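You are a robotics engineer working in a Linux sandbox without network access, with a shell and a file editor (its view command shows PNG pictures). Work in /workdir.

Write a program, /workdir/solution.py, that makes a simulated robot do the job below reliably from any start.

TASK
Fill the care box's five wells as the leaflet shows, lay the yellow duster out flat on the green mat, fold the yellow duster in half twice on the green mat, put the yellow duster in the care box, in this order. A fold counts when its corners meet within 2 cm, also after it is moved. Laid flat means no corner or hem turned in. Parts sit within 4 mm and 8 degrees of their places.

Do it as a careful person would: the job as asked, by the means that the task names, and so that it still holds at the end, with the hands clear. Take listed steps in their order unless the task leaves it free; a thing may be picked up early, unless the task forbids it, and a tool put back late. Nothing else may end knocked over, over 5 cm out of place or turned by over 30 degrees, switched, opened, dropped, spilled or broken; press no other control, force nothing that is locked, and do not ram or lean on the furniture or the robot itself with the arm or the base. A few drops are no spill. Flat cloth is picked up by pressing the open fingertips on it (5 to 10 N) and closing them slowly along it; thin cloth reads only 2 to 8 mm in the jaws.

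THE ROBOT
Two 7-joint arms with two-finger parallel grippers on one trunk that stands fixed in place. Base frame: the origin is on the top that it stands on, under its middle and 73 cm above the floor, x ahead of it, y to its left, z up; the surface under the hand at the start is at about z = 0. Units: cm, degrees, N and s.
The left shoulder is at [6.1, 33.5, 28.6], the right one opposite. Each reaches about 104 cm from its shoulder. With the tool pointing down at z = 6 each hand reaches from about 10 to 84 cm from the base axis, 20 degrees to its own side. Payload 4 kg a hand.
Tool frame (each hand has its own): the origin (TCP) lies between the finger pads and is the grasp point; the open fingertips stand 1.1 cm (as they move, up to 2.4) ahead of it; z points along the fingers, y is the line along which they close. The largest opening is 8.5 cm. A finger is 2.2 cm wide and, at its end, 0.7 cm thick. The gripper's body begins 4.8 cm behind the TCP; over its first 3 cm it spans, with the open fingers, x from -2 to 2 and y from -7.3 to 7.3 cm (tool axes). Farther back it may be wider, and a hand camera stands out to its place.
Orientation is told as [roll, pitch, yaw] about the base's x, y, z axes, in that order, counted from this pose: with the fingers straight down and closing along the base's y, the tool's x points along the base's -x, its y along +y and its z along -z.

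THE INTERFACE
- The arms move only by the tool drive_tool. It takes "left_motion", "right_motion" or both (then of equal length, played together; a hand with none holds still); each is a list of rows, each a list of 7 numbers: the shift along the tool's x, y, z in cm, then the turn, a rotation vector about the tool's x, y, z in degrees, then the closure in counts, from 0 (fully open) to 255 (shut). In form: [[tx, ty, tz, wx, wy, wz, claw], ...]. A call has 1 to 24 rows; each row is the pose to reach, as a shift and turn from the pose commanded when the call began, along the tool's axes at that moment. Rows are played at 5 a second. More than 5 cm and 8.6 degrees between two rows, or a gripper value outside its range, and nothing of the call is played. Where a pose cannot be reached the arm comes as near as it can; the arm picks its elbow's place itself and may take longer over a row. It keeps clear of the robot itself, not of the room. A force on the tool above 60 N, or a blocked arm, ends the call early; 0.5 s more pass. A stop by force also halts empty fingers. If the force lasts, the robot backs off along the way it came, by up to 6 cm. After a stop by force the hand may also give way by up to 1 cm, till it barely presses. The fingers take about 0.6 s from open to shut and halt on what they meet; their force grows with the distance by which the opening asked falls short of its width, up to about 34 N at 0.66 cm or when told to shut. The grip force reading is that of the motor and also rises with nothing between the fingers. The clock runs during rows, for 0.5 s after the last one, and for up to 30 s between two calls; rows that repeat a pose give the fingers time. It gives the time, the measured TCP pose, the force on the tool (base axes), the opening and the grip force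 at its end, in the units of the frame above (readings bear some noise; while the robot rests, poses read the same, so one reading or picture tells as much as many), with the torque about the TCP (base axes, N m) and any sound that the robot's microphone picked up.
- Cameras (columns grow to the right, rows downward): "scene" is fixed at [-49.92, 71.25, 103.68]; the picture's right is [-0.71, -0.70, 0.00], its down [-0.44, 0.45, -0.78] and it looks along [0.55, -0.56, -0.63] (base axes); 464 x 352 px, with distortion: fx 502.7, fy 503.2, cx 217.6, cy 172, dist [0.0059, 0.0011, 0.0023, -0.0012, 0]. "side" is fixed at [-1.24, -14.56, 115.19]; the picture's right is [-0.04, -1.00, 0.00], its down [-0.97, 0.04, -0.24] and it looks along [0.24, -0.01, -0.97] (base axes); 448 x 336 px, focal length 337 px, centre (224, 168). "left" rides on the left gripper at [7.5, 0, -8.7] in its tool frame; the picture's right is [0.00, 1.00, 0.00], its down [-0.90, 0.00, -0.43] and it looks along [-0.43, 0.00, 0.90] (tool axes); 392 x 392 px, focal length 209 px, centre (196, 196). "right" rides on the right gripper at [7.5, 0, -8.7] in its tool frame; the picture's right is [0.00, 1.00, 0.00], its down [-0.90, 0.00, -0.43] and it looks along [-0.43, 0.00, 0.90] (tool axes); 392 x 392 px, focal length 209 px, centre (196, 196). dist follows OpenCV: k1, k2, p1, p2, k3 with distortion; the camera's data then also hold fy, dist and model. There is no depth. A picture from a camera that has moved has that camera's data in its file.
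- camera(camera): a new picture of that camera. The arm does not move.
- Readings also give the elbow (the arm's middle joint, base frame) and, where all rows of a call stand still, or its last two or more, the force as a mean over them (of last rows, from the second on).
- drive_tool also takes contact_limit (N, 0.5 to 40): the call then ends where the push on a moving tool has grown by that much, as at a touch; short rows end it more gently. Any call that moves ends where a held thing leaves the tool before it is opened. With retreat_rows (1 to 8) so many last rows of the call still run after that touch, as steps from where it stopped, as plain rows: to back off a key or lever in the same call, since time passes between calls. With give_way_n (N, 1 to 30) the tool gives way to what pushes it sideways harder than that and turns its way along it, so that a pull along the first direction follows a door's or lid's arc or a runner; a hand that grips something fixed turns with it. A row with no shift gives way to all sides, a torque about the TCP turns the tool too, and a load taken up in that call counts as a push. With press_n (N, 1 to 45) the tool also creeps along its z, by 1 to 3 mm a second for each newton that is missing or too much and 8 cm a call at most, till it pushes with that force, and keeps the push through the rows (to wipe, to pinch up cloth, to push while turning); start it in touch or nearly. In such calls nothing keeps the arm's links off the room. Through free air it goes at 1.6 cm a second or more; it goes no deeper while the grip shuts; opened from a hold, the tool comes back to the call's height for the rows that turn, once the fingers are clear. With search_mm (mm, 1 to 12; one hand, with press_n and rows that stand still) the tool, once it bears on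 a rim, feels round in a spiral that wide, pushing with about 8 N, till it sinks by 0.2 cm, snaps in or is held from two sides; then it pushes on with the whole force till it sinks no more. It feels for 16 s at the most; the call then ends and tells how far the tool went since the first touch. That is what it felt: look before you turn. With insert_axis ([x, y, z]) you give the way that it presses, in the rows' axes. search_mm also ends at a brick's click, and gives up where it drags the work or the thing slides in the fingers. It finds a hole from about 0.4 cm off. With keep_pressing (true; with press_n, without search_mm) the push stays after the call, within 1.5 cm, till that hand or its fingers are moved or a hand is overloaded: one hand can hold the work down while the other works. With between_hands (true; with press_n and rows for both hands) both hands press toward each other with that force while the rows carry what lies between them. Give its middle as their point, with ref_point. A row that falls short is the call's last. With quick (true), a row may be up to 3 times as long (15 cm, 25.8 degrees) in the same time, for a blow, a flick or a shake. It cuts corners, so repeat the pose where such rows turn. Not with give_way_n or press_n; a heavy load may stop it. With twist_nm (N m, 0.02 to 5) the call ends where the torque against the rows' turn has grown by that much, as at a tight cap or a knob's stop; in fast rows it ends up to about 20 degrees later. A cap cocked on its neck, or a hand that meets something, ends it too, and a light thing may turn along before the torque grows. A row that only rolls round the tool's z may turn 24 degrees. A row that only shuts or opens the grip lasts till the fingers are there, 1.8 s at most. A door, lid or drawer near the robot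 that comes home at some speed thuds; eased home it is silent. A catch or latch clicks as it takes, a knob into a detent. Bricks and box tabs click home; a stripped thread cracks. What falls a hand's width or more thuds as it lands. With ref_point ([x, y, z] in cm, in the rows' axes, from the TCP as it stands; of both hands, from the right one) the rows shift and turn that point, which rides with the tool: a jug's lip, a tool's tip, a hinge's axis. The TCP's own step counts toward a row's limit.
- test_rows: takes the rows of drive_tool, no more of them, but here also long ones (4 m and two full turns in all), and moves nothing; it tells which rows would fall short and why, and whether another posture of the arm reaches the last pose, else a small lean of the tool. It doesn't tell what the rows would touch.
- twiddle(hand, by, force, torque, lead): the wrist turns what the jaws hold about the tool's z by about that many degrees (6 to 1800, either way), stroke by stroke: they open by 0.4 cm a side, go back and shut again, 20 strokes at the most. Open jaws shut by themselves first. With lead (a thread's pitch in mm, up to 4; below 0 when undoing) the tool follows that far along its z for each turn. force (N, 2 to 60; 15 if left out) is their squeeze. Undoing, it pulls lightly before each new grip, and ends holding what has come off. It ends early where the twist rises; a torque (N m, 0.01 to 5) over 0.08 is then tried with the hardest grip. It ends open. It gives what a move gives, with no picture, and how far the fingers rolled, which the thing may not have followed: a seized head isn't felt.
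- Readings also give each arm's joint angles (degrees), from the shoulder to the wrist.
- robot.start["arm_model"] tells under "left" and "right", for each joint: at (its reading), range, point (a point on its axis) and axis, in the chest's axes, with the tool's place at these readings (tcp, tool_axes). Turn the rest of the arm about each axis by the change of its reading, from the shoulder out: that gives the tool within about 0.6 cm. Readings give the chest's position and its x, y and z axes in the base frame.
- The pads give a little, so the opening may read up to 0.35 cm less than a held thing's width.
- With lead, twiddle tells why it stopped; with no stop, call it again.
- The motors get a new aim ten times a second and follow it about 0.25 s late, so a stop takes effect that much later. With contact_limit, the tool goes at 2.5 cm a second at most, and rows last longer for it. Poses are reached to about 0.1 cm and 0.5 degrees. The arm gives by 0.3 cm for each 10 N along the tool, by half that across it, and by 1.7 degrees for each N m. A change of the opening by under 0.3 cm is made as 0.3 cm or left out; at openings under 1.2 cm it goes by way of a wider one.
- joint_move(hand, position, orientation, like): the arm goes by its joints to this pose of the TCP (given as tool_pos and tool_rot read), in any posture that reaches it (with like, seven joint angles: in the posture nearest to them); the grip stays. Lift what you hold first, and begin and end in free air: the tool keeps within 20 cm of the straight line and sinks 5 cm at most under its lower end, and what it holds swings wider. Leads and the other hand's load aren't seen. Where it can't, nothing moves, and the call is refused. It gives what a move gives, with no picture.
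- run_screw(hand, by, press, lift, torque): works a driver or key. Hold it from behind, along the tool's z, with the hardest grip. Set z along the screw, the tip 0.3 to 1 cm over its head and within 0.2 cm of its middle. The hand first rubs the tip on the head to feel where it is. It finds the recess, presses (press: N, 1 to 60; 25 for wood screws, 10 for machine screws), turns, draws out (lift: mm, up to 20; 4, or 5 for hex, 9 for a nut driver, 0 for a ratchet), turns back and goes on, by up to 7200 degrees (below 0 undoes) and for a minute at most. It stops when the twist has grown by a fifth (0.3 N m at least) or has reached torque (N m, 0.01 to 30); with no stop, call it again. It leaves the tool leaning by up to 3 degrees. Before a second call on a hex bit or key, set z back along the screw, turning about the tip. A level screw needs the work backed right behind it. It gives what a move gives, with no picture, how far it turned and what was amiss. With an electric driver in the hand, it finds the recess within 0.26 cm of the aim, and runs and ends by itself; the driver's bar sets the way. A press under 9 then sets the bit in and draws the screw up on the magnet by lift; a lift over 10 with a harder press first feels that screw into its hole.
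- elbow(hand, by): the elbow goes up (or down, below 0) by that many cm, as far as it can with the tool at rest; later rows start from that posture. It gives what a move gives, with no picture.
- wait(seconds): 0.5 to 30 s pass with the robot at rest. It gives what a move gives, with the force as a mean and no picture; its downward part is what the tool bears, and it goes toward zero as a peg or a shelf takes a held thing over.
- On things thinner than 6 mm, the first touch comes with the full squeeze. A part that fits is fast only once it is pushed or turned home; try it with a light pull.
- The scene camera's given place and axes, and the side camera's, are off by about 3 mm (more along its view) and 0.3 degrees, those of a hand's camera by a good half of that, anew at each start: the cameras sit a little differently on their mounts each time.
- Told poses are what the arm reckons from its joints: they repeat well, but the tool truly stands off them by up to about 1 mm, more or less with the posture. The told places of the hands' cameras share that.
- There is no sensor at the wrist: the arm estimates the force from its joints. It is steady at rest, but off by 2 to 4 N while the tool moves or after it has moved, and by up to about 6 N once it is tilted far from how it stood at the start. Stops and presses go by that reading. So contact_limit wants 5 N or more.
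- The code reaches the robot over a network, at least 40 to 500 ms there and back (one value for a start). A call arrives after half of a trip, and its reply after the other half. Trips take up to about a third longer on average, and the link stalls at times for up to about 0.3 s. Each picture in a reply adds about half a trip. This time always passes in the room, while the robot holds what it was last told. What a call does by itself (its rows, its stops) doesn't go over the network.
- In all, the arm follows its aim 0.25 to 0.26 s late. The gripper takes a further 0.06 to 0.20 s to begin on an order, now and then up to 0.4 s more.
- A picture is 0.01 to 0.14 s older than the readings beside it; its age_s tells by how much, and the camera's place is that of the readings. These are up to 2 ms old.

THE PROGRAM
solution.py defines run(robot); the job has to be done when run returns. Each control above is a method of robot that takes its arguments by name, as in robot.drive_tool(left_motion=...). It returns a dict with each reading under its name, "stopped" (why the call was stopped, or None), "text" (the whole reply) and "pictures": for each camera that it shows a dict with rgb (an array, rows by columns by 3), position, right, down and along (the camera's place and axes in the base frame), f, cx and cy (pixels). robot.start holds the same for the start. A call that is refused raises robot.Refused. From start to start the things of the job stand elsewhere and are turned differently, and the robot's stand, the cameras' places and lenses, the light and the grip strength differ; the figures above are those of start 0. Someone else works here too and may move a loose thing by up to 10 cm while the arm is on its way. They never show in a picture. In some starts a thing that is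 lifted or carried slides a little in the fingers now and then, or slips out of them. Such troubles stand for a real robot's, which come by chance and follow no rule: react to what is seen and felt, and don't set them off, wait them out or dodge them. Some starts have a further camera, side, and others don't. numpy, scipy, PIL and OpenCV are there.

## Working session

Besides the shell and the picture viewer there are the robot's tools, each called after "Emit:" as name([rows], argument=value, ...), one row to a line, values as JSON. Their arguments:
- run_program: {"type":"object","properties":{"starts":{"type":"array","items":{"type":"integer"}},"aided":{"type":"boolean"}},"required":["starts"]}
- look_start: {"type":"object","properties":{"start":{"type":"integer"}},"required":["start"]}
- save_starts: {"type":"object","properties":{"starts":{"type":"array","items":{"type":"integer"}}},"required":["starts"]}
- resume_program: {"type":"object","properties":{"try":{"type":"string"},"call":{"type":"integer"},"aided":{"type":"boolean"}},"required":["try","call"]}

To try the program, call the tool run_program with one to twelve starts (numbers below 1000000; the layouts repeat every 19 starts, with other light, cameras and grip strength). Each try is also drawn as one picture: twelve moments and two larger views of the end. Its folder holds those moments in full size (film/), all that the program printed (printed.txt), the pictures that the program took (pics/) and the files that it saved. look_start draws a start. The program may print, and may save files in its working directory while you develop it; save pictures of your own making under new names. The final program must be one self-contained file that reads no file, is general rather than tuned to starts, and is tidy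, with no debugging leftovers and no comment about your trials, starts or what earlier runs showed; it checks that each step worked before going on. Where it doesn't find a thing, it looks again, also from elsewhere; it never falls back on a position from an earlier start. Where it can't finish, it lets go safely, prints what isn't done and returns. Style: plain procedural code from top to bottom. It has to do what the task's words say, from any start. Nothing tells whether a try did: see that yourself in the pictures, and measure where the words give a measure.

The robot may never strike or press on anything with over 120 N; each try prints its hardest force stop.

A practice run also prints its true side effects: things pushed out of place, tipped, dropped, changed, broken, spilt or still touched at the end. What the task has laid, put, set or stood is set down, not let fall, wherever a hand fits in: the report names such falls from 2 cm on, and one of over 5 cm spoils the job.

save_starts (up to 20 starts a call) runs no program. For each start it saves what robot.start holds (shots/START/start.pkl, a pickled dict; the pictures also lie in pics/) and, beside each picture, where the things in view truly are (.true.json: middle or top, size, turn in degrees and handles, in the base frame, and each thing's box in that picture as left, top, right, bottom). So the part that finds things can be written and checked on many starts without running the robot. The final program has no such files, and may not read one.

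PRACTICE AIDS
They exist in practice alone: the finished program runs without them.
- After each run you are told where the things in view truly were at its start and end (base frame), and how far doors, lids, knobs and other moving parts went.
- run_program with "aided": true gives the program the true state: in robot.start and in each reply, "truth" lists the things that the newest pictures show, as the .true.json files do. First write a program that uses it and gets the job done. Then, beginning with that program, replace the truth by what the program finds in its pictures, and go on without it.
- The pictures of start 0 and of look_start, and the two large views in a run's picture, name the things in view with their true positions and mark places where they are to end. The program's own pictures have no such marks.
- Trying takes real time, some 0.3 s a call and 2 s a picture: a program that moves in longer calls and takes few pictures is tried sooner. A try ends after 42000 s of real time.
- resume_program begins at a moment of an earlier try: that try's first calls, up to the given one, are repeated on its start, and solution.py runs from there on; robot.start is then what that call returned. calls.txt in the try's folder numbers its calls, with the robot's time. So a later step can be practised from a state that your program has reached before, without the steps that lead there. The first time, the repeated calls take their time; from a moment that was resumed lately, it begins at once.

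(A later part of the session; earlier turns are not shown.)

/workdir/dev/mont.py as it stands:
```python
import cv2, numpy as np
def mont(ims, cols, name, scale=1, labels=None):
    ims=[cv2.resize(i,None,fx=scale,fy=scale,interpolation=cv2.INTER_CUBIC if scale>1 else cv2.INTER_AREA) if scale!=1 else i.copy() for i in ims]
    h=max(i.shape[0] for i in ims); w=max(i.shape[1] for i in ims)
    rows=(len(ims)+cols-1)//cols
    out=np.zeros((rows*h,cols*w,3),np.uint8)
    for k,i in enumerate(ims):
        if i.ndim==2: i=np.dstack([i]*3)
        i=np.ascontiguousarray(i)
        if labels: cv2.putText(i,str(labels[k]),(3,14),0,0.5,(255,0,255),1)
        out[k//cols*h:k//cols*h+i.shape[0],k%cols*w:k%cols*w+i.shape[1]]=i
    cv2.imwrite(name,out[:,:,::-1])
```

```bash
cd /workdir; for n in 1 17; do echo "== $n"; grep -A40 'RESULT flat' runs/026_start$n/log.txt | cut -c1-260; done; echo; tail -40 runs/026_start0/log.txt | cut -c1-240; cat dev/c5.py
```

```text
== 1
[399.0|2403|179] RESULT flat
[399.0|2403|179] GRIPS [42.46 27.16  0.3 ] [42.06 -0.36  0.3 ] cost 7 spin 1 (89, 0) (89, 0)
[417.0|2514|184] pinched [0.23, 0.47] [0.23, 0.23] gap 4.6 F 7
[417.0|2514|184] ridge duster [[56.1, 29.0, 0.4], [29.1, 29.1, 0.3], [28.3, -2.5, 0.3], [55.8, -2.6, 0.6]] 4.0 0.9
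[419.6|2537|185] hang duster [[25.8, 26.0, 2.7], [25.4, 25.8, 3.2], [25.1, -5.8, 2.5], [25.9, -5.5, 2.5]] 18.2 0.09
[422.4|2565|186] laid duster [[37.1, 26.0, 0.3], [37.0, 25.8, 0.3], [36.7, -5.9, 0.3], [37.0, -5.7, 0.3]] 2.6 0.49
[432.5|2598|192] fold1 duster [[37.1, 26.0, 0.3], [37.0, 25.8, 0.3], [36.6, -5.9, 0.3], [37.0, -5.7, 0.3]] 1.6 0.5
[432.5|2598|192] area 499 sides, cuts [31.6 15.6 32.  15.8] [0.1 0.7 0.5 0.2]
[432.5|2598|192] RESULT fold1 [0.2, 0.4, 31.5, 31.7, 31.7, 31.9]
[432.5|2598|192] GRIPS [49.85  9.99  0.55] [38.45 10.18  0.85] cost 21 spin 1 (-1, 0) (179, -16)
[452.0|2747|198] LAG left [50.25  9.89  4.96] [-0.39  0.04 -0.53]
[452.0|2747|198] LAG right [38.54 10.28  5.24] [-0.38 -0.15 -0.52]
[452.0|2747|198] pinched [0.47, 0.52] [0.39, 0.36] gap 3.0 F 18
[452.0|2747|198] ridge duster [[37.2, 24.2, 0.3], [37.0, 23.9, 0.3], [36.8, -4.0, 0.3], [37.1, -3.9, 0.3]] 3.6 0.44
[454.8|2780|199] hang duster [[38.5, 23.7, 1.8], [37.6, 24.1, 2.8], [37.8, 22.5, 2.6], [38.5, 23.0, 2.0]] 18.5 0.07
[457.9|2823|200] laid duster [[38.0, 12.7, 0.3], [37.4, 11.6, 0.3], [37.6, 10.9, 0.3], [39.1, 12.4, 0.3]] 3.0 0.25
[471.2|2866|206] fold2 duster [[38.0, 12.7, 0.3], [37.4, 11.7, 0.4], [37.6, 10.9, 0.3], [39.1, 12.4, 0.3]] 3.1 0.26
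[471.2|2866|206] area 257 sides, cuts [15.7 15.5 17.  16.3] [0.2 0.8 0.5 0.7]
[471.2|2866|206] RESULT fold2 [0.8, 1.1, 1.2, 1.8, 1.8, 2.1]
[471.2|2866|206] GRIPS [44.77 -2.13  0.9 ] cost 0 spin 0 (1, 0)
[479.2|2923|211] pinched [0.75] [0.36] gap 4.6 F 14
[487.1|2989|216] stow duster [[37.5, -15.7, 1.1], [38.4, -17.0, 1.6], [36.5, -16.5, 1.2], [38.0, -15.8, 1.0]] 4.1 0.25
[487.1|2989|216] area 251 sides, cuts [15.3 15.9 16.5 15.6] [0.1 1.1 0.1 0.3]
[487.1|2989|216] RESULT stow [0.5, 1.3, 1.4, 1.7, 1.7, 2.0]
== 17
[278.3|2041|126] RESULT flat
[278.3|2042|126] GRIPS [39.79 32.8   0.3 ] [39.65  5.45  0.3 ] cost 6 spin 0 (90, 0) (90, 0)
[291.6|2115|131] pinched [0.24, 0.24] [0.24, 0.24] gap 4.6 F 7
[291.6|2115|131] ridge duster [[53.6, 35.5, 0.3], [26.1, 35.0, 1.0], [25.8, 3.7, 0.5], [53.0, 3.8, 1.7]] 4.2 0.88
[294.2|2137|132] hang duster [[28.1, 32.4, 2.8], [27.3, 31.5, 2.6], [26.2, 0.3, 2.4], [30.3, 1.1, 3.2]] 18.3 0.1
[296.6|2158|133] laid duster [[36.5, 32.1, 0.3], [35.8, 31.3, 1.2], [35.9, 0.0, 0.6], [38.0, 1.8, 0.3]] 2.6 0.49
[307.1|2190|139] fold1 duster [[36.5, 32.1, 0.3], [35.8, 31.3, 1.1], [35.8, 0.0, 0.6], [38.0, 1.8, 0.3]] 1.9 0.5
[307.1|2190|139] area 503 sides, cuts [31.5 15.4 32.3 16.1] [0.1 0.7 0.3 0.1]
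[307.1|2190|139] RESULT fold1 [1.3, 2.9, 29.6, 30.3, 31.3, 32.1]
[307.1|2190|139] GRIPS [49.21 15.55  0.55] [37.78 15.56  0.85] cost 21 spin 0 (0, 0) (180, -16)
[326.7|2334|145] LAG left [49.68 15.44  5.09] [-0.39  0.13 -0.61]
[326.7|2334|145] LAG right [37.94 16.17  5.08] [-0.37 -0.55 -0.87]
[326.7|2334|145] pinched [0.56, 0.84] [0.24, 0.36] gap 3.8 F 25
[326.7|2334|145] ridge duster [[36.1, 29.6, 0.5], [35.8, 28.9, 1.2], [35.7, 2.1, 0.8], [38.0, 3.5, 0.3]] 3.6 0.44
[329.2|2361|146] hang duster [[36.0, 27.1, 3.4], [35.5, 28.6, 4.8], [37.4, 23.4, 2.9], [39.6, 26.7, 3.5]] 18.9 0.09
[331.7|2388|147] laid duster [[35.7, 16.4, 0.4], [36.1, 16.4, 1.4], [35.9, 15.3, 0.3], [38.8, 14.9, 0.6]] 3.2 0.24
[346.1|2446|153] fold2 duster [[35.6, 16.5, 0.3], [36.1, 16.6, 1.4], [35.9, 15.4, 0.3], [38.7, 15.1, 0.6]] 2.2 0.26
[346.1|2446|153] area 255 sides, cuts [16.1 15.6 15.7 16.6] [0.3 0.3 0.3 0.7]
[346.1|2446|153] RESULT fold2 [1.1, 1.2, 1.6, 2.8, 3.1, 3.4]
[346.1|2446|153] GRIPS [43.66  2.57  0.9 ] cost 0 spin 0 (0, 0)
[354.7|2507|158] pinched [1.08] [0.36] gap 4.6 F 14
[362.5|2570|163] stow duster [[35.9, -11.2, 1.7], [37.5, -12.5, 1.8], [36.3, -11.5, 0.9], [38.9, -12.6, 1.2]] 3.8 0.26
[362.5|2570|163] area 249 sides, cuts [15.8 16.4 15.8 15.3] [0.7 0.3 0.1 0.3]
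[362.5|2570|163] RESULT stow [0.9, 1.5, 1.8, 2.1, 2.8, 3.3]

[192.6|1204|87] GRIPS [53.53 -3.7   0.3 ] [27.76 -0.71  0.3 ] cost 22 spin 97 (-10, 0) (-8, 0)
[192.6|1211|88] TEST right hand would fall short: row 14, 15, 16, 17, 18 (row 14: joint 5, 7 at its end (1 is at the shoulder); short by 1.3 cm and 6.0 degrees; another posture of the arm reaches the last pose)
[192.6|1211|88] GRIPS [27.76 -0.71  0.3 ] [53.53 -3.7   0.3 ] cost 26 spin -83 (-8, 0) (-10, 0)
[192.6|1211|88] GRIPS [32.99 24.82  0.3 ] [28.11 -1.4   0.3 ] cost 7 spin 12 (45, 0) (82, 0)
[192.6|1215|89] TEST right hand would fall short: row 2, 3, 4, 5, 6, 7, 8, 9, 10, 11, 12, 13, 14, 15, 16, 17, 18 (row 2: joint 5, 7 at its end (1 is at the shoulder); short by 0.4 cm and 2.0 degrees; another posture of th
[199.5|1227|94] op6 duster [[52.3, 24.4, 0.3], [56.0, -6.2, 0.3], [25.3, -2.9, 0.3], [31.0, 24.3, 0.3]] 2.1 0.87
[199.5|1227|94] area 857 sides, cuts [31.4 25.8 30.8 29.7] [0.2 2.2 0.5 0.1]
[199.5|1227|94] ASKEW right [24.04, -27.16, 26.32] F [0.6, 2.1, 1.9] gap 8.52 gf 0.1 q [-17 -16 -25 126 173 -68 175]
[199.5|1231|94] REFUSED right [ 24.   -27.46  26.35] it found no way there; nothing moved
[199.5|1231|94] pairs [(11.5, [26.0, -3.0], [55.0, -6.0]), (24.6, [32.0, 27.0], [26.0, -3.0]), (33.1, [55.0, -6.0], [55.0, 25.0])]
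[199.5|1232|94] GRIPS [53.39 -4.02  0.3 ] [27.64 -1.07  0.3 ] cost 22 spin 97 (-10, 0) (-8, 0)
[199.5|1238|95] TEST right hand would fall short: row 14, 15, 16, 17, 18 (row 14: joint 5, 7 at its end (1 is at the shoulder); short by 0.9 cm and 6.0 degrees; another posture of the arm reaches the last pose)
[199.5|1238|95] GRIPS [27.64 -1.07  0.3 ] [53.39 -4.02  0.3 ] cost 26 spin -83 (-8, 0) (-10, 0)
[199.5|1238|95] GRIPS [32.93 25.11  0.3 ] [27.76 -1.12  0.3 ] cost 7 spin 13 (41, 0) (83, 0)
[199.5|1242|96] TEST right hand would fall short: row 2, 3, 4, 5, 6, 7, 8, 9, 10, 11, 12, 13, 14, 15, 16, 17, 18 (row 2: joint 5, 7 at its end (1 is at the shoulder); short by 0.4 cm and 2.0 degrees; another posture of th
[206.4|1253|101] op7 duster [[52.3, 24.4, 0.3], [56.0, -6.2, 0.3], [25.3, -2.9, 0.3], [31.0, 24.3, 0.3]] 2.1 0.87
[206.4|1253|101] area 857 sides, cuts [31.4 25.8 30.8 29.7] [0.2 2.1 0.5 0.1]
[206.4|1253|101] ASKEW right [24.04, -27.16, 26.32] F [0.5, 2.1, 2.1] gap 8.52 gf 0.1 q [-17 -16 -25 126 173 -68 175]
[206.4|1257|101] REFUSED right [ 24.   -27.46  26.35] it found no way there; nothing moved
[206.4|1257|101] pairs [(10.0, [26.0, -3.0], [55.0, -6.0]), (24.1, [32.0, 27.0], [26.0, -3.0]), (32.1, [55.0, -6.0], [55.0, 25.0])]
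[206.4|1259|101] GRIPS [53.36 -4.03  0.3 ] [27.66 -1.08  0.3 ] cost 22 spin 97 (-10, 0) (-8, 0)
[206.4|1265|102] TEST right hand would fall short: row 14, 15, 16, 17, 18 (row 14: joint 5, 7 at its end (1 is at the shoulder); short by 0.9 cm and 6.0 degrees; another posture of the arm reaches the last pose)
[206.4|1265|102] GRIPS [27.66 -1.08  0.3 ] [53.36 -4.03  0.3 ] cost 26 spin -83 (-8, 0) (-10, 0)
[206.4|1265|102] GRIPS [32.9  25.12  0.3 ] [27.77 -1.09  0.3 ] cost 7 spin 13 (41, 0) (82, 0)
[206.4|1268|103] TEST right hand would fall short: row 2, 3, 4, 5, 6, 7, 8, 9, 10, 11, 12, 13, 14, 15, 16, 17, 18 (row 2: joint 5, 7 at its end (1 is at the shoulder); short by 0.4 cm and 2.0 degrees; another posture of th
[213.3|1278|108] op8 duster [[52.3, 24.4, 0.3], [56.0, -6.2, 0.3], [25.3, -2.9, 0.3], [31.0, 24.3, 0.3]] 2.1 0.87
[213.3|1278|108] area 857 sides, cuts [31.4 25.9 30.8 29.7] [0.2 2.1 0.5 0.1]
[213.3|1278|108] ASKEW right [24.04, -27.16, 26.32] F [0.6, 2.0, 2.0] gap 8.52 gf 0.1 q [-17 -16 -25 126 173 -68 175]
[213.3|1283|108] REFUSED right [ 24.   -27.46  26.35] it found no way there; nothing moved
[213.3|1283|108] RESULT flat
[213.3|1283|108] GRIPS [44.58 24.17  0.3 ] [41.3 -2.7  0.3] cost 8 spin 7 (83, 0) (83, 0)
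[213.3|1286|109] TEST right hand would fall short: row 2, 3, 4, 5, 6, 7, 8, 9, 10, 11, 12, 13, 14, 15, 16, 17, 18 (row 2: joint 5, 7 at its end (1 is at the shoulder); short by 1.1 cm and 4.0 degrees; another posture of th
[213.3|1286|109] GRIPS [44.58 24.17  0.3 ] [41.3 -2.7  0.3] cost 8 spin 7 (83, 0) (83, 0)
[213.3|1290|110] TEST right hand would fall short: row 2, 3, 4, 5, 6, 7, 8, 9, 10, 11, 12, 13, 14, 15, 16, 17, 18 (row 2: joint 5, 7 at its end (1 is at the shoulder); short by 1.1 cm and 4.0 degrees; another posture of th
[220.9|1306|115] fold1 duster [[52.3, 24.4, 0.3], [56.0, -6.2, 0.3], [25.3, -2.9, 0.3], [31.0, 24.3, 0.3]] 2.1 0.87
[220.9|1306|115] area 862 sides, cuts [31.5 26.  30.8 29.7] [0.1 2.  0.5 0.1]
[220.9|1306|115] ASKEW right [24.04, -27.16, 26.32] F [0.6, 2.2, 2.0] gap 8.52 gf 0.1 q [-17 -16 -25 126 173 -68 175]
[220.9|1309|115] REFUSED right [ 24.   -27.46  26.35] it found no way there; nothing moved
[220.9|1309|115] RESULT fold1 [21.3, 27.8, 30.8, 30.9, 38.4, 39.4]
[220.9|1309|115] FAILED fold 1
def pp(h, tip, a, tilt, swing_out=0):
    R = turn(way(a), swing_out) @ turn(way(a - 90), tilt) @ downward(a)
    return tip - TIP * R[:, 2] + UP * 1.1 * abs(np.sin(np.radians(tilt))), R
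def shut(hands, gap, force, rows=6):
    fs = [0] * 3 + list(np.linspace(0, 1, rows + 1)[1:]) + [1.2]
    play({h: [(*S['cmd'][h], claw(gap * (1 - f)) if f < 1 else 255) for f in fs] for h in hands}, press_n=force)
    shows(hands, 'pinch')
    play({h: [(meas(h)[0] + UP * 0.2, S['cmd'][h][1], 255)] * 2 for h in hands})
def fold_two(mat, gap, force, tilts, tent=0, near=2.0, far=2.3):
    C = corners(); a = 0
    ym = (C[:, 1].max() + C[:, 1].min()) / 2; x0 = C[:, 0].mean()
    m = np.array([x0 + 7.8, ym, 0]); offs = {'left': 7.6 - far, 'right': near - 7.8}
    ways = {}
    for h in HANDS:
        p, R = pp(h, at(m + offs[h] * way(a), .85), a, tilts[h])
        g = 4.2 if tent and h == 'left' else gap
        if tent and h == 'right': p = p - 5 * R[:, 2]
        ways[h] = [(*w, claw(g)) for w in glide(h, [p + UP * 10 - 14 * at(R[:, 2], 0) - ([0, 12, 0] if h == 'right' else 0 * UP)], [a])[:-1]] + [(p + UP * 6 - 4 * at(R[:, 2], 0), R), (p, R)]
    move(ways)
    if tent:
        shut(['left'], 4.2, force); du('far')
        stay(['left'], [255] * 3, [tent / 3, tent * 2 / 3, tent]); du('tent'); snap('right', 'tent')
        move({'right': [pp('right', at(m + offs['right'] * way(a), 1.2), a, tilts['right'])]}, step=2)
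        stay(['right'], [claw(gap * f) for f in (.75, .5, .25)] + [255] * 3); du('near')
    else:
        shut(HANDS, gap, force); du('pinched')
    keys = lay_keys(mat + [4.6, -16, 0], way(-90), 14.2, 27)
    def pair(keys):
        out = lambda k: float(np.clip(1.8 * (k[1] - 12), 0, 40) * min(1, (k[2] - 1.2) / 7))
        return {h: [pp(h, k + offs[h] * way(b), b, tilts[h], out(k) * (h == 'right')) for k, b in keys] for h in HANDS}
    move(pair([(at(m, 8), a), (at(.7 * m + .3 * keys[0], 14), a / 2), (keys[0], 0)]), hold=1); du('hang'); shows(HANDS); snap('left', 'hang'); snap('scene')
    move(pair([(k, 0) for k in keys[1:4]] + [(keys[4] + UP * .2, 0)]), step=3); du('laid')
    play({h: [(S['cmd'][h][0] + UP * z, S['cmd'][h][1], claw(5)) for z in (0, 0, 0, 1, 3, 6, 10, 14)] for h in HANDS})
    snap('right', 'fold2'); du('fold2'); spread_of()
def run(robot):
    init(robot); du('start')
    fold_two(np.array([39.5, 23.5, 0]), *ARGS)
```

```bash
cd /workdir; for d in runs/01[3-9]_start3; do echo "== $d"; ls $d | tr '\n' ' '; echo; (cat $d/log.txt 2>/dev/null || cat $d/printed.txt) | grep -v '^$' | cut -c1-200 | grep -i 'duster\|spread\|pinch' | head -16; done; ls runs | tail -52 | tr '\n' ' '
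```

```text
== runs/013_start3
calls.txt film.png log.txt p01_nip.pkl p02_nip.pkl p03_nip.pkl p04_nip.pkl printed.txt solution.py 
[186.5|1231|0] start duster ([[22.9, 38.7, 0.8], [21.8, 7.8, 0.3], [53.0, 6.3, 0.4], [53.3, 37.9, 0.3]], 1.5, 0.97)
[193.3|1258|2] pinch left tip [51.  36.6  0.4] gap 0.0 gf 35.6 Fz 7.6 corner(in,side,up) [(3, -0.2, -1.2, -0.2)]
[193.3|1258|2] pinch right tip [51.6  7.8  0.3] gap 0.2 gf 3.9 Fz 7.7 corner(in,side,up) [(2, -0.0, 1.3, 0.1)]
[199.6|1296|8] dropped duster ([[22.8, 38.5, 0.9], [21.8, 7.6, 0.3], [52.1, 6.1, 0.3], [53.5, 37.0, 0.3]], 1.3, 0.96)
[206.7|1348|10] pinch left tip [26.2 36.9  0.9] gap 0.2 gf 43.8 Fz 6.6 corner(in,side,up) [(0, 0.0, 1.4, -0.5)]
[206.7|1348|10] pinch right tip [23.7  8.9  0.3] gap 0.03 gf 0.0 Fz 3.9 corner(in,side,up) [(1, 0.1, -1.2, -0.0)]
[212.2|1413|16] dropped duster ([[25.0, 39.1, 0.8], [21.4, 8.7, 0.3], [52.1, 6.1, 0.3], [53.5, 37.0, 0.3]], 2.2, 0.95)
== runs/014_start3
calls.txt film.png log.txt p01_nip.pkl p02_nip.pkl printed.txt solution.py 
[212.3| 236|0] start duster ([[36.6, 36.7, 1.1], [35.8, 6.0, 0.7], [36.7, 5.2, 0.8], [36.9, 36.3, 0.3]], 2.4, 0.49)
[217.7| 285|2] pinch left tip [38.  34.3  0.5] gap 0.2 gf 44.0 Fz 9.4 corner(in,side,up) [(0, -0.0, -0.1, 1.6), (3, -0.9, -0.9, -0.2)]
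[217.7| 285|2] pinch right tip [38.2  8.8  0.4] gap 0.43 gf 7.7 Fz 10.8 corner(in,side,up) [(1, -0.2, 1.4, 2.7), (2, -0.3, 0.6, 1.3)]
[227.8| 412|8] dropped duster ([[37.8, 35.1, 1.9], [35.6, 6.0, 1.7], [36.8, 5.9, 2.0], [36.6, 36.1, 0.3]], 2.9, 0.48)
== runs/015_start3
calls.txt film.png log.txt p01_scene.pkl p02_over.pkl p03_fold1.pkl printed.txt solution.py 
[186.5|   1|0] start duster ([[22.9, 38.7, 0.8], [21.8, 7.8, 0.3], [53.0, 6.3, 0.4], [53.3, 37.9, 0.3]], 1.5, 0.97)
[194.3|  59|2] pinch left tip [27. 37.  1.] gap 0.23 gf 44.1 Fz 8.5 corner(in,side,up) [(0, -0.1, 1.9, -0.7)]
[194.3|  59|2] pinch right tip [25.7  9.4  0.4] gap 0.23 gf 43.8 Fz 6.5 corner(in,side,up) [(1, 0.0, -1.1, -0.2)]
[195.3|  75|3] pinched duster ([[27.0, 39.1, 0.4], [25.7, 8.3, 0.3], [52.5, 6.0, 0.3], [53.4, 37.5, 0.3]], 1.8, 0.88)
[197.4| 106|4] top duster ([[39.0, 38.7, 10.9], [38.1, 7.5, 10.0], [52.6, 6.1, 0.3], [53.4, 37.5, 0.3]], 11.4, 0.54)
[199.3| 138|6] over duster ([[50.0, 38.2, 2.2], [49.4, 6.9, 1.4], [53.8, 6.6, 0.9], [53.4, 37.4, 0.4]], 2.7, 0.45)
[203.4| 204|8] opened duster ([[49.6, 37.9, 1.8], [50.1, 7.2, 1.2], [53.9, 6.5, 0.5], [53.9, 37.2, 0.4]], 2.7, 0.46)
[205.4| 223|9] gone duster ([[49.6, 37.9, 1.8], [50.6, 7.1, 1.1], [53.9, 6.5, 0.3], [53.9, 37.2, 0.4]], 1.9, 0.46)
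[209.3| 244|11] fold1 duster ([[49.6, 37.9, 1.8], [50.6, 7.1, 1.1], [53.9, 6.5, 0.3], [53.9, 37.2, 0.4]], 1.9, 0.46)
[209.3| 244|11] SPREAD [3.4, 4.6, 30.3, 30.7, 30.8, 31.7]
== runs/016_start3
calls.txt film.png log.txt p01_scene.pkl p02_over.pkl p03_over.pkl p04_fold2.pkl printed.txt solution.py 
[212.3|   1|0] start duster ([[36.6, 36.7, 1.1], [35.8, 6.0, 0.7], [36.7, 5.2, 0.8], [36.9, 36.3, 0.3]], 2.4, 0.49)
[218.4|  81|2] pinch left tip [48.9 32.   0.6] gap 0.36 gf 40.6 Fz 19.4 corner(in,side,up) []
[218.4|  81|2] pinch right tip [39.3 32.6  0.8] gap 0.23 gf 43.8 Fz 14.2 corner(in,side,up) [(0, -0.2, -1.4, -0.5), (3, -0.3, -1.1, -0.6)]
[219.4| 107|3] pinched duster ([[37.9, 32.4, 0.3], [35.5, 6.6, 0.6], [36.4, 5.7, 0.7], [38.2, 32.4, 0.2]], 2.5, 0.44)
[221.4| 153|4] top duster ([[36.7, 20.5, 8.8], [35.4, 7.0, 0.7], [36.2, 6.0, 0.7], [44.1, 28.5, 5.2]], 12.4, 0.29)
[224.1| 215|6] over duster ([[36.8, 10.2, 1.4], [35.3, 7.0, 0.6], [36.2, 6.0, 0.7], [39.3, 15.6, 1.8]], 4.5, 0.24)
[226.9| 268|9] opened duster ([[36.2, 10.5, 1.1], [35.1, 7.0, 0.5], [35.9, 6.0, 0.6], [39.1, 15.7, 1.1]], 4.3, 0.25)
[228.9| 290|10] gone duster ([[36.2, 10.5, 1.1], [35.1, 7.0, 0.5], [35.9, 6.0, 0.6], [39.1, 15.7, 1.1]], 4.2, 0.24)
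[230.5| 301|12] fold2 duster ([[36.2, 10.5, 1.1], [35.1, 7.0, 0.5], [35.9, 6.0, 0.6], [39.1, 15.7, 1.1]], 4.2, 0.24)
[230.5| 301|12] SPREAD [1.3, 3.7, 4.5, 6.0, 9.6, 10.2]
== runs/017_start3
calls.txt film.png log.txt p01_up.pkl p02_free.pkl p03_up.pkl p04_free.pkl p05_up.pkl p06_free.pkl printed.txt solution.py 
[186.5|   1|0] start duster ([[22.9, 38.7, 0.8], [21.8, 7.8, 0.3], [53.0, 6.3, 0.4], [53.3, 37.9, 0.3]], 1.5, 0.97)
[206.3| 119|5] pinch left tip [50.5  7.5  0.4] gap 0.23 gf 44.2 Fz 7.6 corner(in,side,up) [(2, -1.3, 1.3, -0.1)]
[207.3| 130|6] pinched duster ([[22.7, 37.0, 0.9], [23.5, 6.1, 0.3], [51.8, 6.2, 0.3], [53.6, 37.8, 0.3]], 1.9, 0.95)
[208.6| 145|7]  duster ([[23.2, 36.4, 1.0], [24.4, 5.5, 0.3], [51.8, 6.3, 3.4], [54.3, 37.0, 0.3]], 5.7, 0.93)
[212.6| 179|10] free duster ([[23.2, 36.4, 0.9], [24.4, 5.5, 0.3], [54.2, 6.7, 0.3], [54.2, 37.1, 0.3]], 1.8, 0.96)
[216.5| 215|13] pinch left tip [51.5  8.   0.4] gap 0.26 gf 5.5 Fz 4.3 corner(in,side,up) [(2, -1.3, 1.7, -0.1)]
[217.5| 229|14] pinched duster ([[23.2, 36.1, 0.9], [24.8, 5.2, 0.3], [52.7, 6.4, 0.3], [54.2, 37.3, 0.3]], 1.8, 0.96)
[218.8| 248|15]  duster ([[23.6, 35.7, 1.0], [25.4, 4.8, 0.3], [52.5, 6.5, 3.4], [54.7, 36.8, 0.3]], 5.8, 0.93)
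[222.7| 288|18] free duster ([[23.6, 35.7, 0.9], [25.4, 4.8, 0.3], [55.0, 6.4, 0.3], [54.6, 36.9, 0.3]], 1.8, 0.96)
[226.4| 332|21] pinch left tip [50.9  7.7  0.4] gap 0.26 gf 8.0 Fz 7.2 corner(in,side,up) [(2, 0.0, 1.3, -0.1)]
[227.4| 346|22] pinched duster ([[23.7, 35.1, 0.9], [26.3, 4.3, 0.3], [50.7, 6.4, 0.4], [54.8, 36.8, 0.3]], 3.0, 0.91)
[228.6| 363|23]  duster ([[23.9, 35.1, 1.0], [26.4, 4.2, 0.3], [50.7, 6.4, 4.4], [55.2, 36.0, 0.3]], 6.9, 0.9)
[232.0| 398|26] free duster ([[23.9, 35.0, 0.9], [26.5, 4.1, 0.3], [52.0, 6.2, 0.3], [55.0, 36.6, 0.3]], 3.1, 0.94)
== runs/018_start3
calls.txt film.png log.txt p01_hang.pkl p02_scene.pkl p03_fold2.pkl printed.txt solution.py 
[212.3|   1|0] start duster ([[36.6, 36.7, 1.1], [35.8, 6.0, 0.7], [36.7, 5.2, 0.8], [36.9, 36.3, 0.3]], 2.4, 0.49)
[224.7| 244|2] pinch left [50.09, 20.78, 2.99] F [-2.3, -2.6, 19.4] gap 0.2 gf 43.5 q [ -6  57 -35  83  25  65 -33]
[224.7| 244|2] pinch right [38.65, 21.35, 3.02] F [-2.0, 0.3, 17.3] gap 0.49 gf 9.8 q [ 67  56   4  73  13  46 -74]
[225.7| 273|3] pinched duster ([[37.7, 35.4, 0.9], [35.4, 8.0, 0.6], [35.7, 7.4, 0.6], [38.0, 35.4, 0.3]], 2.0, 0.45)
[228.5| 335|4] hang duster ([[36.7, 35.8, 2.5], [37.3, 32.8, 1.9], [37.4, 33.1, 1.3], [37.7, 34.9, 1.4]], 18.0, 0.09)
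[231.6| 405|7] laid duster ([[36.4, 21.3, 1.6], [36.1, 20.0, 0.3], [37.2, 21.9, 0.3], [37.0, 22.0, 0.6]], 3.3, 0.25)
[234.9| 452|9] fold2 duster ([[35.9, 21.3, 1.4], [35.8, 19.9, 0.3], [36.8, 21.9, 0.3], [36.5, 22.0, 0.5]], 3.2, 0.26)
[234.9| 452|9] SPREAD [0.4, 1.3, 1.5, 1.8, 2.2, 2.2]
== runs/019_start3
calls.txt film.png log.txt p01_tent.pkl p02_hang.pkl p03_scene.pkl p04_fold2.pkl printed.txt solution.py 
[212.3|   1|0] start duster ([[36.6, 36.7, 1.1], [35.8, 6.0, 0.7], [36.7, 5.2, 0.8], [36.9, 36.3, 0.3]], 2.4, 0.49)
[224.3| 276|2] pinch left [49.91, 20.96, 2.95] F [-2.8, 1.3, 18.4] gap 0.53 gf 10.1 q [ -6  53 -34  90  27  57 -37]
[225.3| 305|3] far duster ([[38.6, 36.7, 1.1], [38.0, 5.8, 0.6], [39.0, 5.1, 0.7], [38.7, 36.3, 0.3]], 2.2, 0.47)
[226.5| 334|4] tent duster ([[39.8, 35.9, 1.1], [39.4, 6.3, 0.6], [40.4, 5.5, 0.7], [39.8, 35.6, 0.3]], 7.0, 0.44)
[235.2| 527|7] near duster ([[38.9, 34.8, 1.1], [39.1, 6.9, 0.5], [40.4, 5.5, 0.8], [39.7, 35.5, 0.3]], 7.0, 0.44)
[237.9| 588|8] hang duster ([[36.8, 37.5, 4.3], [38.4, 34.0, 3.6], [49.1, 27.7, 0.6], [44.7, 34.3, 0.3]], 18.9, 0.14)
[241.0| 660|11] laid duster ([[37.4, 21.6, 0.5], [36.1, 18.4, 0.3], [47.9, 20.7, 0.3], [49.7, 26.0, 0.3]], 3.7, 0.31)
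[244.5| 700|13] fold2 duster ([[37.5, 21.6, 0.6], [36.1, 18.5, 0.3], [47.9, 20.7, 0.3], [49.7, 26.1, 0.3]], 3.5, 0.32)
[244.5| 700|13] SPREAD [3.4, 5.7, 10.4, 12.0, 13.0, 15.6]
022_start2 022_start4 022_start6 022_start8 023_start0 023_start1 023_start11 023_start12 023_start13 023_start2 023_start3 023_start4 023_start5 023_start6 023_start7 023_start9 024_start0 024_start1 024_start11 024_start12 024_start13 024_start2 024_start3 024_start4 024_start5 024_start6 024_start7 024_start9 025_start0 025_start1 025_start10 025_start13 025_start14 025_start17 025_start2 025_start4 025_start5 025_start6 025_start8 025_start9 026_start0 026_start1 026_start13 026_start17 026_start2 026_start3 026_start4 026_start5 026_start6 026_start7 026_start8 026_start9 
```

```bash
cd /workdir; grep -n 'ASKEW\|REFUSED' runs/026_start*/log.txt | cut -c1-200 | head -40; grep -B12 -m1 'ASKEW' runs/026_start0/log.txt | cut -c1-220; cat dev/t7.py
```

```text
runs/026_start0/log.txt:4:[ 31.2|  88|12] ASKEW left [24.86, 41.51, 36.25] F [-0.2, -0.7, -1.3] gap 8.52 gf 0.1 q [ 30 -28  31 113  14  84  -2]
runs/026_start0/log.txt:21:[119.9| 675|45] ASKEW right [24.0, -27.24, 26.23] F [-0.1, 1.1, 0.4] gap 8.52 gf 0.0 q [ -4 -14 -16 126 175 -67 171]
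runs/026_start0/log.txt:22:[119.9| 677|45] REFUSED right [ 24.   -27.46  26.35] it found no way there; nothing moved
runs/026_start0/log.txt:33:[127.8| 701|53] ASKEW right [23.99, -27.24, 26.23] F [0.2, 1.2, 0.6] gap 8.52 gf 0.1 q [ -4 -14 -16 126 175 -67 171]
runs/026_start0/log.txt:34:[127.8| 704|53] REFUSED right [ 24.   -27.46  26.35] it found no way there; nothing moved
runs/026_start0/log.txt:45:[135.5| 726|61] ASKEW right [24.0, -27.23, 26.23] F [0.1, 1.0, 0.6] gap 8.52 gf 0.0 q [ -4 -14 -16 126 175 -67 171]
runs/026_start0/log.txt:46:[135.5| 728|61] REFUSED right [ 24.   -27.46  26.35] it found no way there; nothing moved
runs/026_start0/log.txt:64:[185.9|1174|80] ASKEW right [24.04, -27.16, 26.32] F [0.3, 2.0, 2.1] gap 8.52 gf 0.0 q [-17 -16 -25 126 173 -68 175]
runs/026_start0/log.txt:65:[185.9|1178|80] REFUSED right [ 24.   -27.46  26.35] it found no way there; nothing moved
runs/026_start0/log.txt:74:[192.6|1199|87] ASKEW right [24.04, -27.17, 26.32] F [0.6, 2.1, 2.0] gap 8.52 gf 0.1 q [-17 -16 -25 126 173 -68 175]
runs/026_start0/log.txt:75:[192.6|1203|87] REFUSED right [ 24.   -27.46  26.35] it found no way there; nothing moved
runs/026_start0/log.txt:84:[199.5|1227|94] ASKEW right [24.04, -27.16, 26.32] F [0.6, 2.1, 1.9] gap 8.52 gf 0.1 q [-17 -16 -25 126 173 -68 175]
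runs/026_start0/log.txt:85:[199.5|1231|94] REFUSED right [ 24.   -27.46  26.35] it found no way there; nothing moved
runs/026_start0/log.txt:94:[206.4|1253|101] ASKEW right [24.04, -27.16, 26.32] F [0.5, 2.1, 2.1] gap 8.52 gf 0.1 q [-17 -16 -25 126 173 -68 175]
runs/026_start0/log.txt:95:[206.4|1257|101] REFUSED right [ 24.   -27.46  26.35] it found no way there; nothing moved
runs/026_start0/log.txt:104:[213.3|1278|108] ASKEW right [24.04, -27.16, 26.32] F [0.6, 2.0, 2.0] gap 8.52 gf 0.1 q [-17 -16 -25 126 173 -68 175]
runs/026_start0/log.txt:105:[213.3|1283|108] REFUSED right [ 24.   -27.46  26.35] it found no way there; nothing moved
runs/026_start0/log.txt:113:[220.9|1306|115] ASKEW right [24.04, -27.16, 26.32] F [0.6, 2.2, 2.0] gap 8.52 gf 0.1 q [-17 -16 -25 126 173 -68 175]
runs/026_start0/log.txt:114:[220.9|1309|115] REFUSED right [ 24.   -27.46  26.35] it found no way there; nothing moved
runs/026_start1/log.txt:4:[ 29.7|  85|12] ASKEW left [25.28, 46.36, 36.31] F [-1.4, 3.8, 0.9] gap 8.53 gf 0.0 q [ 27 -27  39 111  15  82   9]
runs/026_start1/log.txt:68:[278.8|1741|127] ASKEW right [23.94, -22.74, 26.39] F [-0.7, -0.3, 1.2] gap 8.53 gf 0.1 q [-36 -18 -47 123 -14  70  -5]
runs/026_start1/log.txt:87:[357.2|2181|161] ASKEW left [35.44, 13.41, 42.44] F [-1.6, 4.8, -0.2] gap 8.53 gf 0.0 q [104  -2  66  86   6  88 -38]
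runs/026_start13/log.txt:4:[ 29.5|  84|12] ASKEW left [20.34, 51.55, 36.4] F [1.2, -0.9, -0.7] gap 8.53 gf 0.1 q [ 22 -31  44 110  19  86  19]
runs/026_start13/log.txt:81:[358.9|2329|156] ASKEW left [30.38, 18.7, 42.31] F [-0.1, 0.3, -1.1] gap 8.53 gf 0.0 q [136  22 135  95 -16  93  -2]
runs/026_start17/log.txt:4:[ 24.9|  71|12] ASKEW left [25.06, 51.54, 36.46] F [0.4, 0.0, -0.7] gap 8.53 gf 0.1 q [ 23 -23  49 107  14  82  24]
runs/026_start2/log.txt:4:[ 24.4|  68|12] ASKEW left [25.15, 56.42, 36.4] F [1.8, -3.2, -0.9] gap 8.52 gf 0.1 q [ 18 -15  59 102   8  80  41]
runs/026_start2/log.txt:82:[367.7|2401|169] ASKEW left [35.34, 23.59, 42.36] F [-0.4, -0.8, -0.3] gap 8.52 gf 0.0 q [ 94 -16  54  93  18  91 -39]
runs/026_start3/log.txt:4:[ 25.2|  70|12] ASKEW left [25.38, 56.12, 36.39] F [-1.2, -1.1, 0.2] gap 8.51 gf 0.0 q [ 18 -15  59 102   8  80  40]
runs/026_start3/log.txt:45:[168.7|1136|78] ASKEW left [35.42, 23.15, 42.31] F [-1.0, -0.7, 0.8] gap 8.51 gf 0.2 q [-40  -9 -50  90  -5  87 -10]
runs/026_start3/log.txt:64:[251.3|1731|116] ASKEW left [35.67, 23.35, 42.4] F [-0.8, -3.0, 0.6] gap 8.51 gf 0.1 q [ 89 -14  52  92  15  90 -36]
runs/026_start4/log.txt:8:[ 55.0| 275|25] ASKEW left [35.33, 38.77, 42.35] F [-0.7, 0.5, 0.1] gap 8.52 gf 0.0 q [ 54 -16  49  94  12  89  -5]
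runs/026_start4/log.txt:82:[360.8|2384|159] ASKEW left [35.47, 33.86, 42.43] F [-1.1, 0.9, -0.7] gap 8.52 gf 0.1 q [103  20 135  94 -18  93  31]
runs/026_start5/log.txt:8:[ 61.7| 376|25] ASKEW left [34.98, 38.49, 42.36] F [0.5, -0.2, -1.0] gap 8.51 gf 0.0 q [ 59 -18  49  94  15  90  -9]
runs/026_start5/log.txt:87:[358.2|2377|149] ASKEW left [35.15, 33.54, 42.4] F [0.8, 0.2, -1.1] gap 8.51 gf 0.2 q [ 74 -20  49  95  18  91 -24]
runs/026_start6/log.txt:4:[ 33.3|  88|12] ASKEW left [24.37, 46.5, 36.21] F [0.7, -1.1, -1.8] gap 8.51 gf 0.0 q [ 26 -28  39 111  15  84  10]
runs/026_start6/log.txt:71:[333.3|1943|127] ASKEW right [24.06, -22.47, 26.19] F [0.5, 1.9, 1.3] gap 8.51 gf 0.1 q [-38 -18 -49 124 -15  69  -4]
runs/026_start7/log.txt:4:[ 28.2|  77|12] ASKEW left [25.11, 46.4, 36.3] F [0.7, -0.3, -0.1] gap 8.52 gf 0.0 q [ 27 -26  39 110  15  83   9]
runs/026_start7/log.txt:88:[320.6|2303|151] ASKEW right [23.99, -22.54, 26.26] F [1.1, -0.5, -0.8] gap 8.52 gf 0.2 q [-42 -20 -50 124 -16  70  -1]
runs/026_start8/log.txt:4:[ 27.6|  77|12] ASKEW left [25.37, 56.31, 36.27] F [1.2, -0.2, 0.2] gap 8.52 gf 0.1 q [ 18 -15  59 103   8  79  40]
runs/026_start8/log.txt:84:[380.8|2377|157] ASKEW left [35.23, 23.25, 42.3] F [0.6, -0.8, -0.4] gap 8.49 gf 0.0 q [128 -36  54  93  38 105 -68]
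[ 26.3|  72|7] KEY 27 True (3.8, 25) (array([39.28,  8.54,  0.  ]), 0.15999999999999998)
[ 31.2|  88|12] heap duster [[46.7, 43.2, 0.1], [38.9, 39.1, 1.3], [25.6, 41.4, 0.1], [42.0, 50.7, 0.1]] 6.2 0.3
[ 31.2|  88|12] area 291 sides, cuts [ 8.7 22.8 17.3 32.4] [0.5 3.9 3.7 3.5]
[ 31.2|  88|12] ASKEW left [24.86, 41.51, 36.25] F [-0.2, -0.7, -1.3] gap 8.52 gf 0.1 q [ 30 -28  31 113  14  84  -2]
import os,sys,glob,pickle; sys.path.insert(0,'dev')
for f in ('motion','debug','vision','places','models','parts','cloth'): exec(open(f's/{f}.py').read())
from mont import mont
def prep(D):
    rd=D['read']; pic=D['pic']
    h='left' if np.linalg.norm(pic['position']-rd['left_tool_pos'])<13 else 'right'
    S['last']=rd
    return study(pic,measured(h),rd[h+'_finger_gap'])
def top(pic,m,half=27,sc=1.0):
    steps=np.arange(half,-half,-CELL/sc)
    P=np.stack(np.meshgrid(m[0]+steps,m[1]+steps,[.4],indexing='ij'),-1)[:,:,0]
    im=np.ascontiguousarray(sample(pic['rgb'],project(pic,P)))
    px=lambda p:(int((m[1]+half-p[1])/CELL*sc),int((m[0]+half-p[0])/CELL*sc))
    return im,px
def files(g,tags):
    for d in sorted([d for x in g.split('+') for d in glob.glob(x)],key=lambda d:int(d.split('start')[1])):
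        for f in sorted(glob.glob(d+'/p[0-9]*.pkl')):
            if any(t in f.split('/')[-1] for t in tags.split(',')): yield f
if __name__=='__main__':
  ims=[];lab=[]; S['held']=[]
  for f in files(sys.argv[1],sys.argv[4]):
    D=pickle.load(open(f,'rb')); pic=prep(D); t=[t for t in D['truth'] or [] if 'duster' in t['name']]
    m=t[0]['centre'] if t else pic['position']*[1,1,0]
    t0=time.time(); sh=trace(pic,m); dt=time.time()-t0
    im,px=top(pic,m,27,float(sys.argv[3]))
    if sh:
        o=sh['outline']
        for p,c in zip(o[::2],sh['creases'][::2]): cv2.circle(im,px(p),1,(int(min(255,c*1200)),0,int(max(0,255-c*1200))),-1)
        for k in tips(o): cv2.circle(im,px(o[k]),4,(255,255,255),1)
        if len(sys.argv)>5:
            for n,(c,a,b) in enumerate(hem_pairs(sh,float(sys.argv[5]))[:2]):
                cv2.line(im,px(o[a]),px(o[b]),(0,255,255) if clean_hem(o,a,b) else (0,0,0),2-n)
    if t:
        for c in t[0]['own_corners']: cv2.drawMarker(im,px(c),(255,0,255),0,7)
    ims.append(im); lab.append(f.split('start')[1].replace('/',' ')[:-4]+(' %d %d'%(area(o),sh['whole']) if sh else ''))
  mont(ims,int(sys.argv[2]),'v/a.png',1,labels=lab); print(dt)
```

```bash
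cd /workdir; grep -n 'RESULT\|fold\|KEY' runs/025_start10/log.txt | cut -c1-220; sed -n '76,86p' runs/025_start10/calls.txt | cut -c1-120; grep -h 'RESULT fold1' runs/02[3-6]_start*/log.txt /dev/null | cut -c1-100; grep -l 'RESULT fold1' runs/02[3-6]_start*/log.txt | tr '\n' ' '; sed -n 1,200p dev/mock2.py
```

```text
1:[ 18.8|  48|7] KEY 0 (array([39.33, 33.53,  0.  ]), 0.06000000000000005)
39:[155.5| 919|68] RESULT flat
45:[191.5|1134|82] fold1 duster [[36.8, 46.1, 0.3], [36.3, 46.5, 0.3], [35.9, 14.9, 1.0], [36.5, 14.8, 0.3]] 1.8 0.51
47:[191.5|1134|82] RESULT fold1 [0.6, 0.9, 31.2, 31.3, 31.6, 31.7]
54:[197.6|1159|91] fold2 duster [[36.8, 46.1, 0.3], [36.3, 46.5, 0.3], [35.9, 14.9, 1.0], [36.5, 14.8, 0.3]] 1.8 0.51
56:[197.6|1159|91] RESULT fold2 [0.6, 0.9, 31.2, 31.3, 31.6, 31.7]
57:[197.6|1159|91] FAILED fold 2
76 180.9 s drive_tool
77 184.3 s drive_tool
78 184.4 s test_rows
79 188.3 s drive_tool
80 188.5 s test_rows
81 191.5 s drive_tool
82 191.7 s camera
83 192.1 s test_rows
84 192.3 s test_rows
85 192.6 s test_rows
86 192.7 s test_rows
[191.5|1134|82] RESULT fold1 [0.6, 0.9, 31.2, 31.3, 31.6, 31.7]
[301.8|1731|128] RESULT fold1 [0.5, 0.6, 30.5, 30.8, 30.9, 31.2]
[220.9|1309|115] RESULT fold1 [21.3, 27.8, 30.8, 30.9, 38.4, 39.4]
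[432.5|2598|192] RESULT fold1 [0.2, 0.4, 31.5, 31.7, 31.7, 31.9]
[476.1|3049|205] RESULT fold1 [0.4, 1.9, 29.5, 29.8, 30.8, 31.1]
[307.1|2190|139] RESULT fold1 [1.3, 2.9, 29.6, 30.3, 31.3, 32.1]
[406.2|2615|184] RESULT fold1 [0.5, 1.0, 31.5, 31.5, 31.7, 31.7]
[314.4|2017|146] RESULT fold1 [0.8, 0.8, 30.9, 31.4, 31.5, 32.0]
[426.0|2696|189] RESULT fold1 [0.6, 0.9, 31.1, 31.2, 31.7, 31.8]
[519.1|3258|213] RESULT fold1 [0.6, 1.0, 30.9, 31.3, 31.7, 32.1]
[554.5|3177|208] RESULT fold1 [2.5, 3.2, 31.0, 31.5, 31.6, 32.4]
[418.7|2819|197] RESULT fold1 [2.6, 4.0, 28.5, 30.6, 31.0, 33.1]
[499.9|3065|206] RESULT fold1 [0.3, 0.5, 31.1, 31.1, 31.4, 31.4]
[449.6|3082|207] RESULT fold1 [1.8, 1.9, 29.0, 30.2, 30.6, 31.8]
runs/025_start10/log.txt runs/025_start14/log.txt runs/026_start0/log.txt runs/026_start1/log.txt runs/026_start13/log.txt runs/026_start17/log.txt runs/026_start2/log.txt runs/026_start3/log.txt runs/026_start4/log.txt runs/026_start5/log.txt runs/026_start6/log.txt runs/026_start7/log.txt runs/026_start8/log.txt runs/026_start9/log.txt """kinematic stand-in with crude rendering of box and parts"""
import sys, os, pickle, json, time, numpy as np, cv2
G={'__name__':'sol'}; exec(compile(open('/workdir/solution.py').read(),'/workdir/solution.py','exec'),G); globals().update({k:v for k,v in G.items() if not k.startswith('__')})
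class Refused(Exception): pass
COL=dict(white=(225,220,210),gold=(200,160,50),amber=(150,75,25),black=(45,45,48),sage=(125,165,150),blue=(90,115,170))
class Mock:
    Refused=Refused
    def __init__(s,n,slip):
        s.start=pickle.load(open(f'/workdir/shots/{n%19}/start.pkl','rb')); s.rng=np.random.default_rng(n); s.slip=slip
        T={}
        for c in s.start['pictures']:
            for t in json.load(open(f'/workdir/shots/{n%19}/pics/000_{c}.true.json'))['things']: T[t['name']+str('top' in t)]=t
        s.mat=np.array(T['green matTrue']['top']); s.box=at(T['care boxFalse']['centre'],0)
        s.parts={k:[np.array(T[v+'False']['centre']),turn(UP,T[v+'False']['yaw']+90)] for k,v in NAMES.items()}
        s.pose={h:(np.array(s.start[h+'_tool_pos']),Rot.from_euler('xyz',s.start[h+'_tool_rot'],degrees=True).as_matrix()@ZERO_POSE) for h in HANDS}
        s.t=0; s.gap={h:8.5 for h in HANDS}; s.held=None; s.skin={k:skin(k,0.07) for k in PARTS}
        s.col={k:np.array([COL.get(m) or np.array((200,160,115))*(.45+.8*(hash(tuple((p*5).astype(int)))%97/97)) for p,m in zip(v[0],v[2])]).clip(0,255) for k,v in s.skin.items()}
    def truth(s):
        return [dict(name=NAMES[k],centre=m.round(2),yaw=round(heading(A[:,0])),tilt=round(np.degrees(np.arccos(np.clip(A[2,2],-1,1))))) for k,(m,A) in s.parts.items()]+[dict(name='care box',centre=s.box)]
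    def reply(s,stop=None,text=''):
        r=dict(s.start,clock=s.t,pictures={},stopped=stop,text=text,truth=s.truth())
        for h,(p,R) in s.pose.items():
            r[h+'_tool_pos']=p.round(2).tolist(); r[h+'_tool_rot']=Rot.from_matrix(R@ZERO_POSE).as_euler('xyz',degrees=True).tolist(); r[h+'_finger_gap']=s.gap[h]; r[h+'_joint angles']=posture(h,p,R)[0]
        return r
    def floor(s,m,A,k):
        foot=m-A[:,2]*np.sign(A[2,2])*PARTS[k]['size'][2]/2; l=foot-s.box
        if abs(l[0]+10.1)<4 and abs(l[1])<12.5: return .8 if min(np.hypot(l[0]-WELL_ROW,l[1]-w[0]) for w in (*WELLS,SLOT))<.11 else 3.0
        return .2 if np.abs(m-s.mat)[:2].max()<21 else .8 if abs(l[0])<14 and abs(l[1])<12.5 else 0
    def drive_tool(s,left_motion=None,right_motion=None,**kw):
        stop=None
        for h,m in(('left',left_motion),('right',right_motion)):
            if m is None: continue
            m=np.array(m); assert 1<=len(m)<=24 and m[:,6].min()>=0 and m[:,6].max()<=255
            p,R=s.pose[h]; prev=np.zeros(7)
            for row in m:
                assert np.linalg.norm(row[:3]-prev[:3])<=5,(h,row,prev)
                assert np.degrees((Rot.from_rotvec(prev[3:6],degrees=True).inv()*Rot.from_rotvec(row[3:6],degrees=True)).magnitude())<=8.6,(h,row,prev)
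                prev=row; s.t+=.2
                RR=R@Rot.from_rotvec(row[3:6],degrees=True).as_matrix(); pp=p+R@row[:3]
                if not 25<posture(h,pp,RR)[1]<73: print('reach',h,pp.round(1),'t',s.t)
                s.pose[h]=(pp,RR); s.gap[h]=float(np.interp(row[6],[0,100,126.5,229],[8.52,5.24,4.17,0]))
                if row[6]>250 and s.held is None:
                    for k,(c,A) in s.parts.items():
                        o=(c-pp)@RR
                        if np.linalg.norm(o)<3.6 and abs(o[1])<1: s.held=(h,k,o*[1,0,1],RR.T@A,np.abs(RR[:,1]@A).argmax()); s.t0=s.t; s.drop=s.slip>0 and s.rng.random()<.5
                if s.held and s.held[0]==h:
                    _,k,o,rel,ax=s.held; c,A=s.parts[k]=[pp+RR@o,RR@rel]; under=s.floor(c,A,k)+half_height(k,A[None])[0]-c[2]
                    if row[6]<220: s.held=None; c[2]+=under; under<-1 and print('FALL',k,under); continue
                    s.gap[h]=PARTS[k]['size'][ax]
                    if under>.1 and 'contact_limit' in kw: stop='touch'; break
                    if under>.3: print('RAM',k,under)
                    if s.drop and s.t>s.t0+2.2:
                        s.slip-=1; s.held=None; s.gap[h]=0; stop='left the tool'
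                        A=part_axes(np.array([0,0,0,s.rng.uniform(0,360),s.rng.choice([90,90,90,90,180]),s.rng.choice([0,90])]))[0]
                        c=c+s.rng.normal(0,1.5,3); c[2]=s.floor(c,A,k)+half_height(k,A[None])[0]; s.parts[k]=[c,A]; print('slip',k,c.round(1),A[:,2].round(1)); break
        s.t+=.9
        return s.reply(stop)
    def joint_move(s,hand,position,orientation,like=None):
        s.pose[hand]=(np.array(position),Rot.from_euler('xyz',orientation,degrees=True).as_matrix()@ZERO_POSE); s.t+=8
        return s.reply()
    def test_rows(s,**kw):
        assert all(len(v)<=24 for v in kw.values()); return dict(text='')
    def wait(s,seconds): s.t+=seconds; return s.reply()
    def camera(s,camera):
        s.t+=.3; p,R=s.pose[camera]
        pic=dict(position=p+R@EYE,right=R[:,1],down=R@[-.903,0,-.429],along=R@[-.429,0,.903],f=209.4,cx=196.,cy=196.)
        im=np.zeros((392,392,3),np.uint8); im[:]=(110,85,80)
        def draw(P,col):
            P=P[(P-pic['position'])@pic['along']>2]
            if len(P)>2: cv2.fillConvexPoly(im,cv2.convexHull(((project(pic,P)-.5)*16).astype(np.int32)),col,cv2.LINE_8,4)
        draw(frame(s.mat,0,42,42,.2),(70,125,100))
        draw(np.vstack([frame(s.box,0,28,25,z) for z in (0,3.6)]),(225,190,145))
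        draw(frame(s.box+[WELL_ROW,0,0],0,6.2,23.4,3),(100,75,70))
        for a,r in WELLS: draw(ring(s.box+[WELL_ROW,a,0],r,3,40),(50,38,30))
        draw(frame(s.box+[WELL_ROW,SLOT[0],0],0,*SLOT[1:],3),(50,38,30))
        for y,c in ((-18,(70,150,120)),(-20.5,(60,90,160))): draw(s.box+[20,y,14]+ring(ORIGIN,1.2,0)[:,[2,0,1]],c)
        if hasattr(s,'cloth'): draw(s.cloth,(215,175,40))
        P=np.vstack([m+s.skin[k][0]@A.T for k,(m,A) in s.parts.items()]); C=np.vstack([s.col[k] for k in s.parts])
        ok=~((np.abs(P-s.box-[WELL_ROW,0,0])<[3,12,3]).all(1)); P,C=P[ok],C[ok]
        d=(P-pic['position'])@pic['along']; o=np.argsort(-d); o=o[d[o]>2]; uv=np.floor(project(pic,P[o])).astype(int); ok=((uv>=0)&(uv<391)).all(1); o=o[ok]; uv=uv[ok]
        front=np.vstack([s.skin[k][1]@A.T for k,(m,A) in s.parts.items()])[~((np.abs(np.vstack([m+s.skin[k][0]@A.T for k,(m,A) in s.parts.items()])-s.box-[WELL_ROW,0,0])<[3,12,3]).all(1))]
        f=(front[o]*(pic['position']-P[o])).sum(1)>0; o=o[f]; uv=uv[f]
        lay=np.zeros_like(im); lay[uv[:,1],uv[:,0]]=C[o]; full=cv2.morphologyEx(lay,cv2.MORPH_CLOSE,np.ones((3,3))); lay=np.where(lay.any(2,keepdims=True),lay,full)
        pic['rgb']=cv2.GaussianBlur(np.where(lay.any(2,keepdims=True),lay,im),(0,0),.6)
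        return dict(pictures={camera:pic},truth=s.truth(),stopped=None)
if __name__=='__main__':
    n=int(sys.argv[1]); d=f'/tmp/mock/start{n}'; os.system(f'rm -rf {d}; mkdir -p {d}'); os.chdir(d)
    r=Mock(n,int(sys.argv[2])); t0=time.time(); run(r); print(n,'done',round(r.t),'cpu',round(time.time()-t0),{k:(m-r.box).round(1).tolist() for k,(m,A) in r.parts.items()})
```

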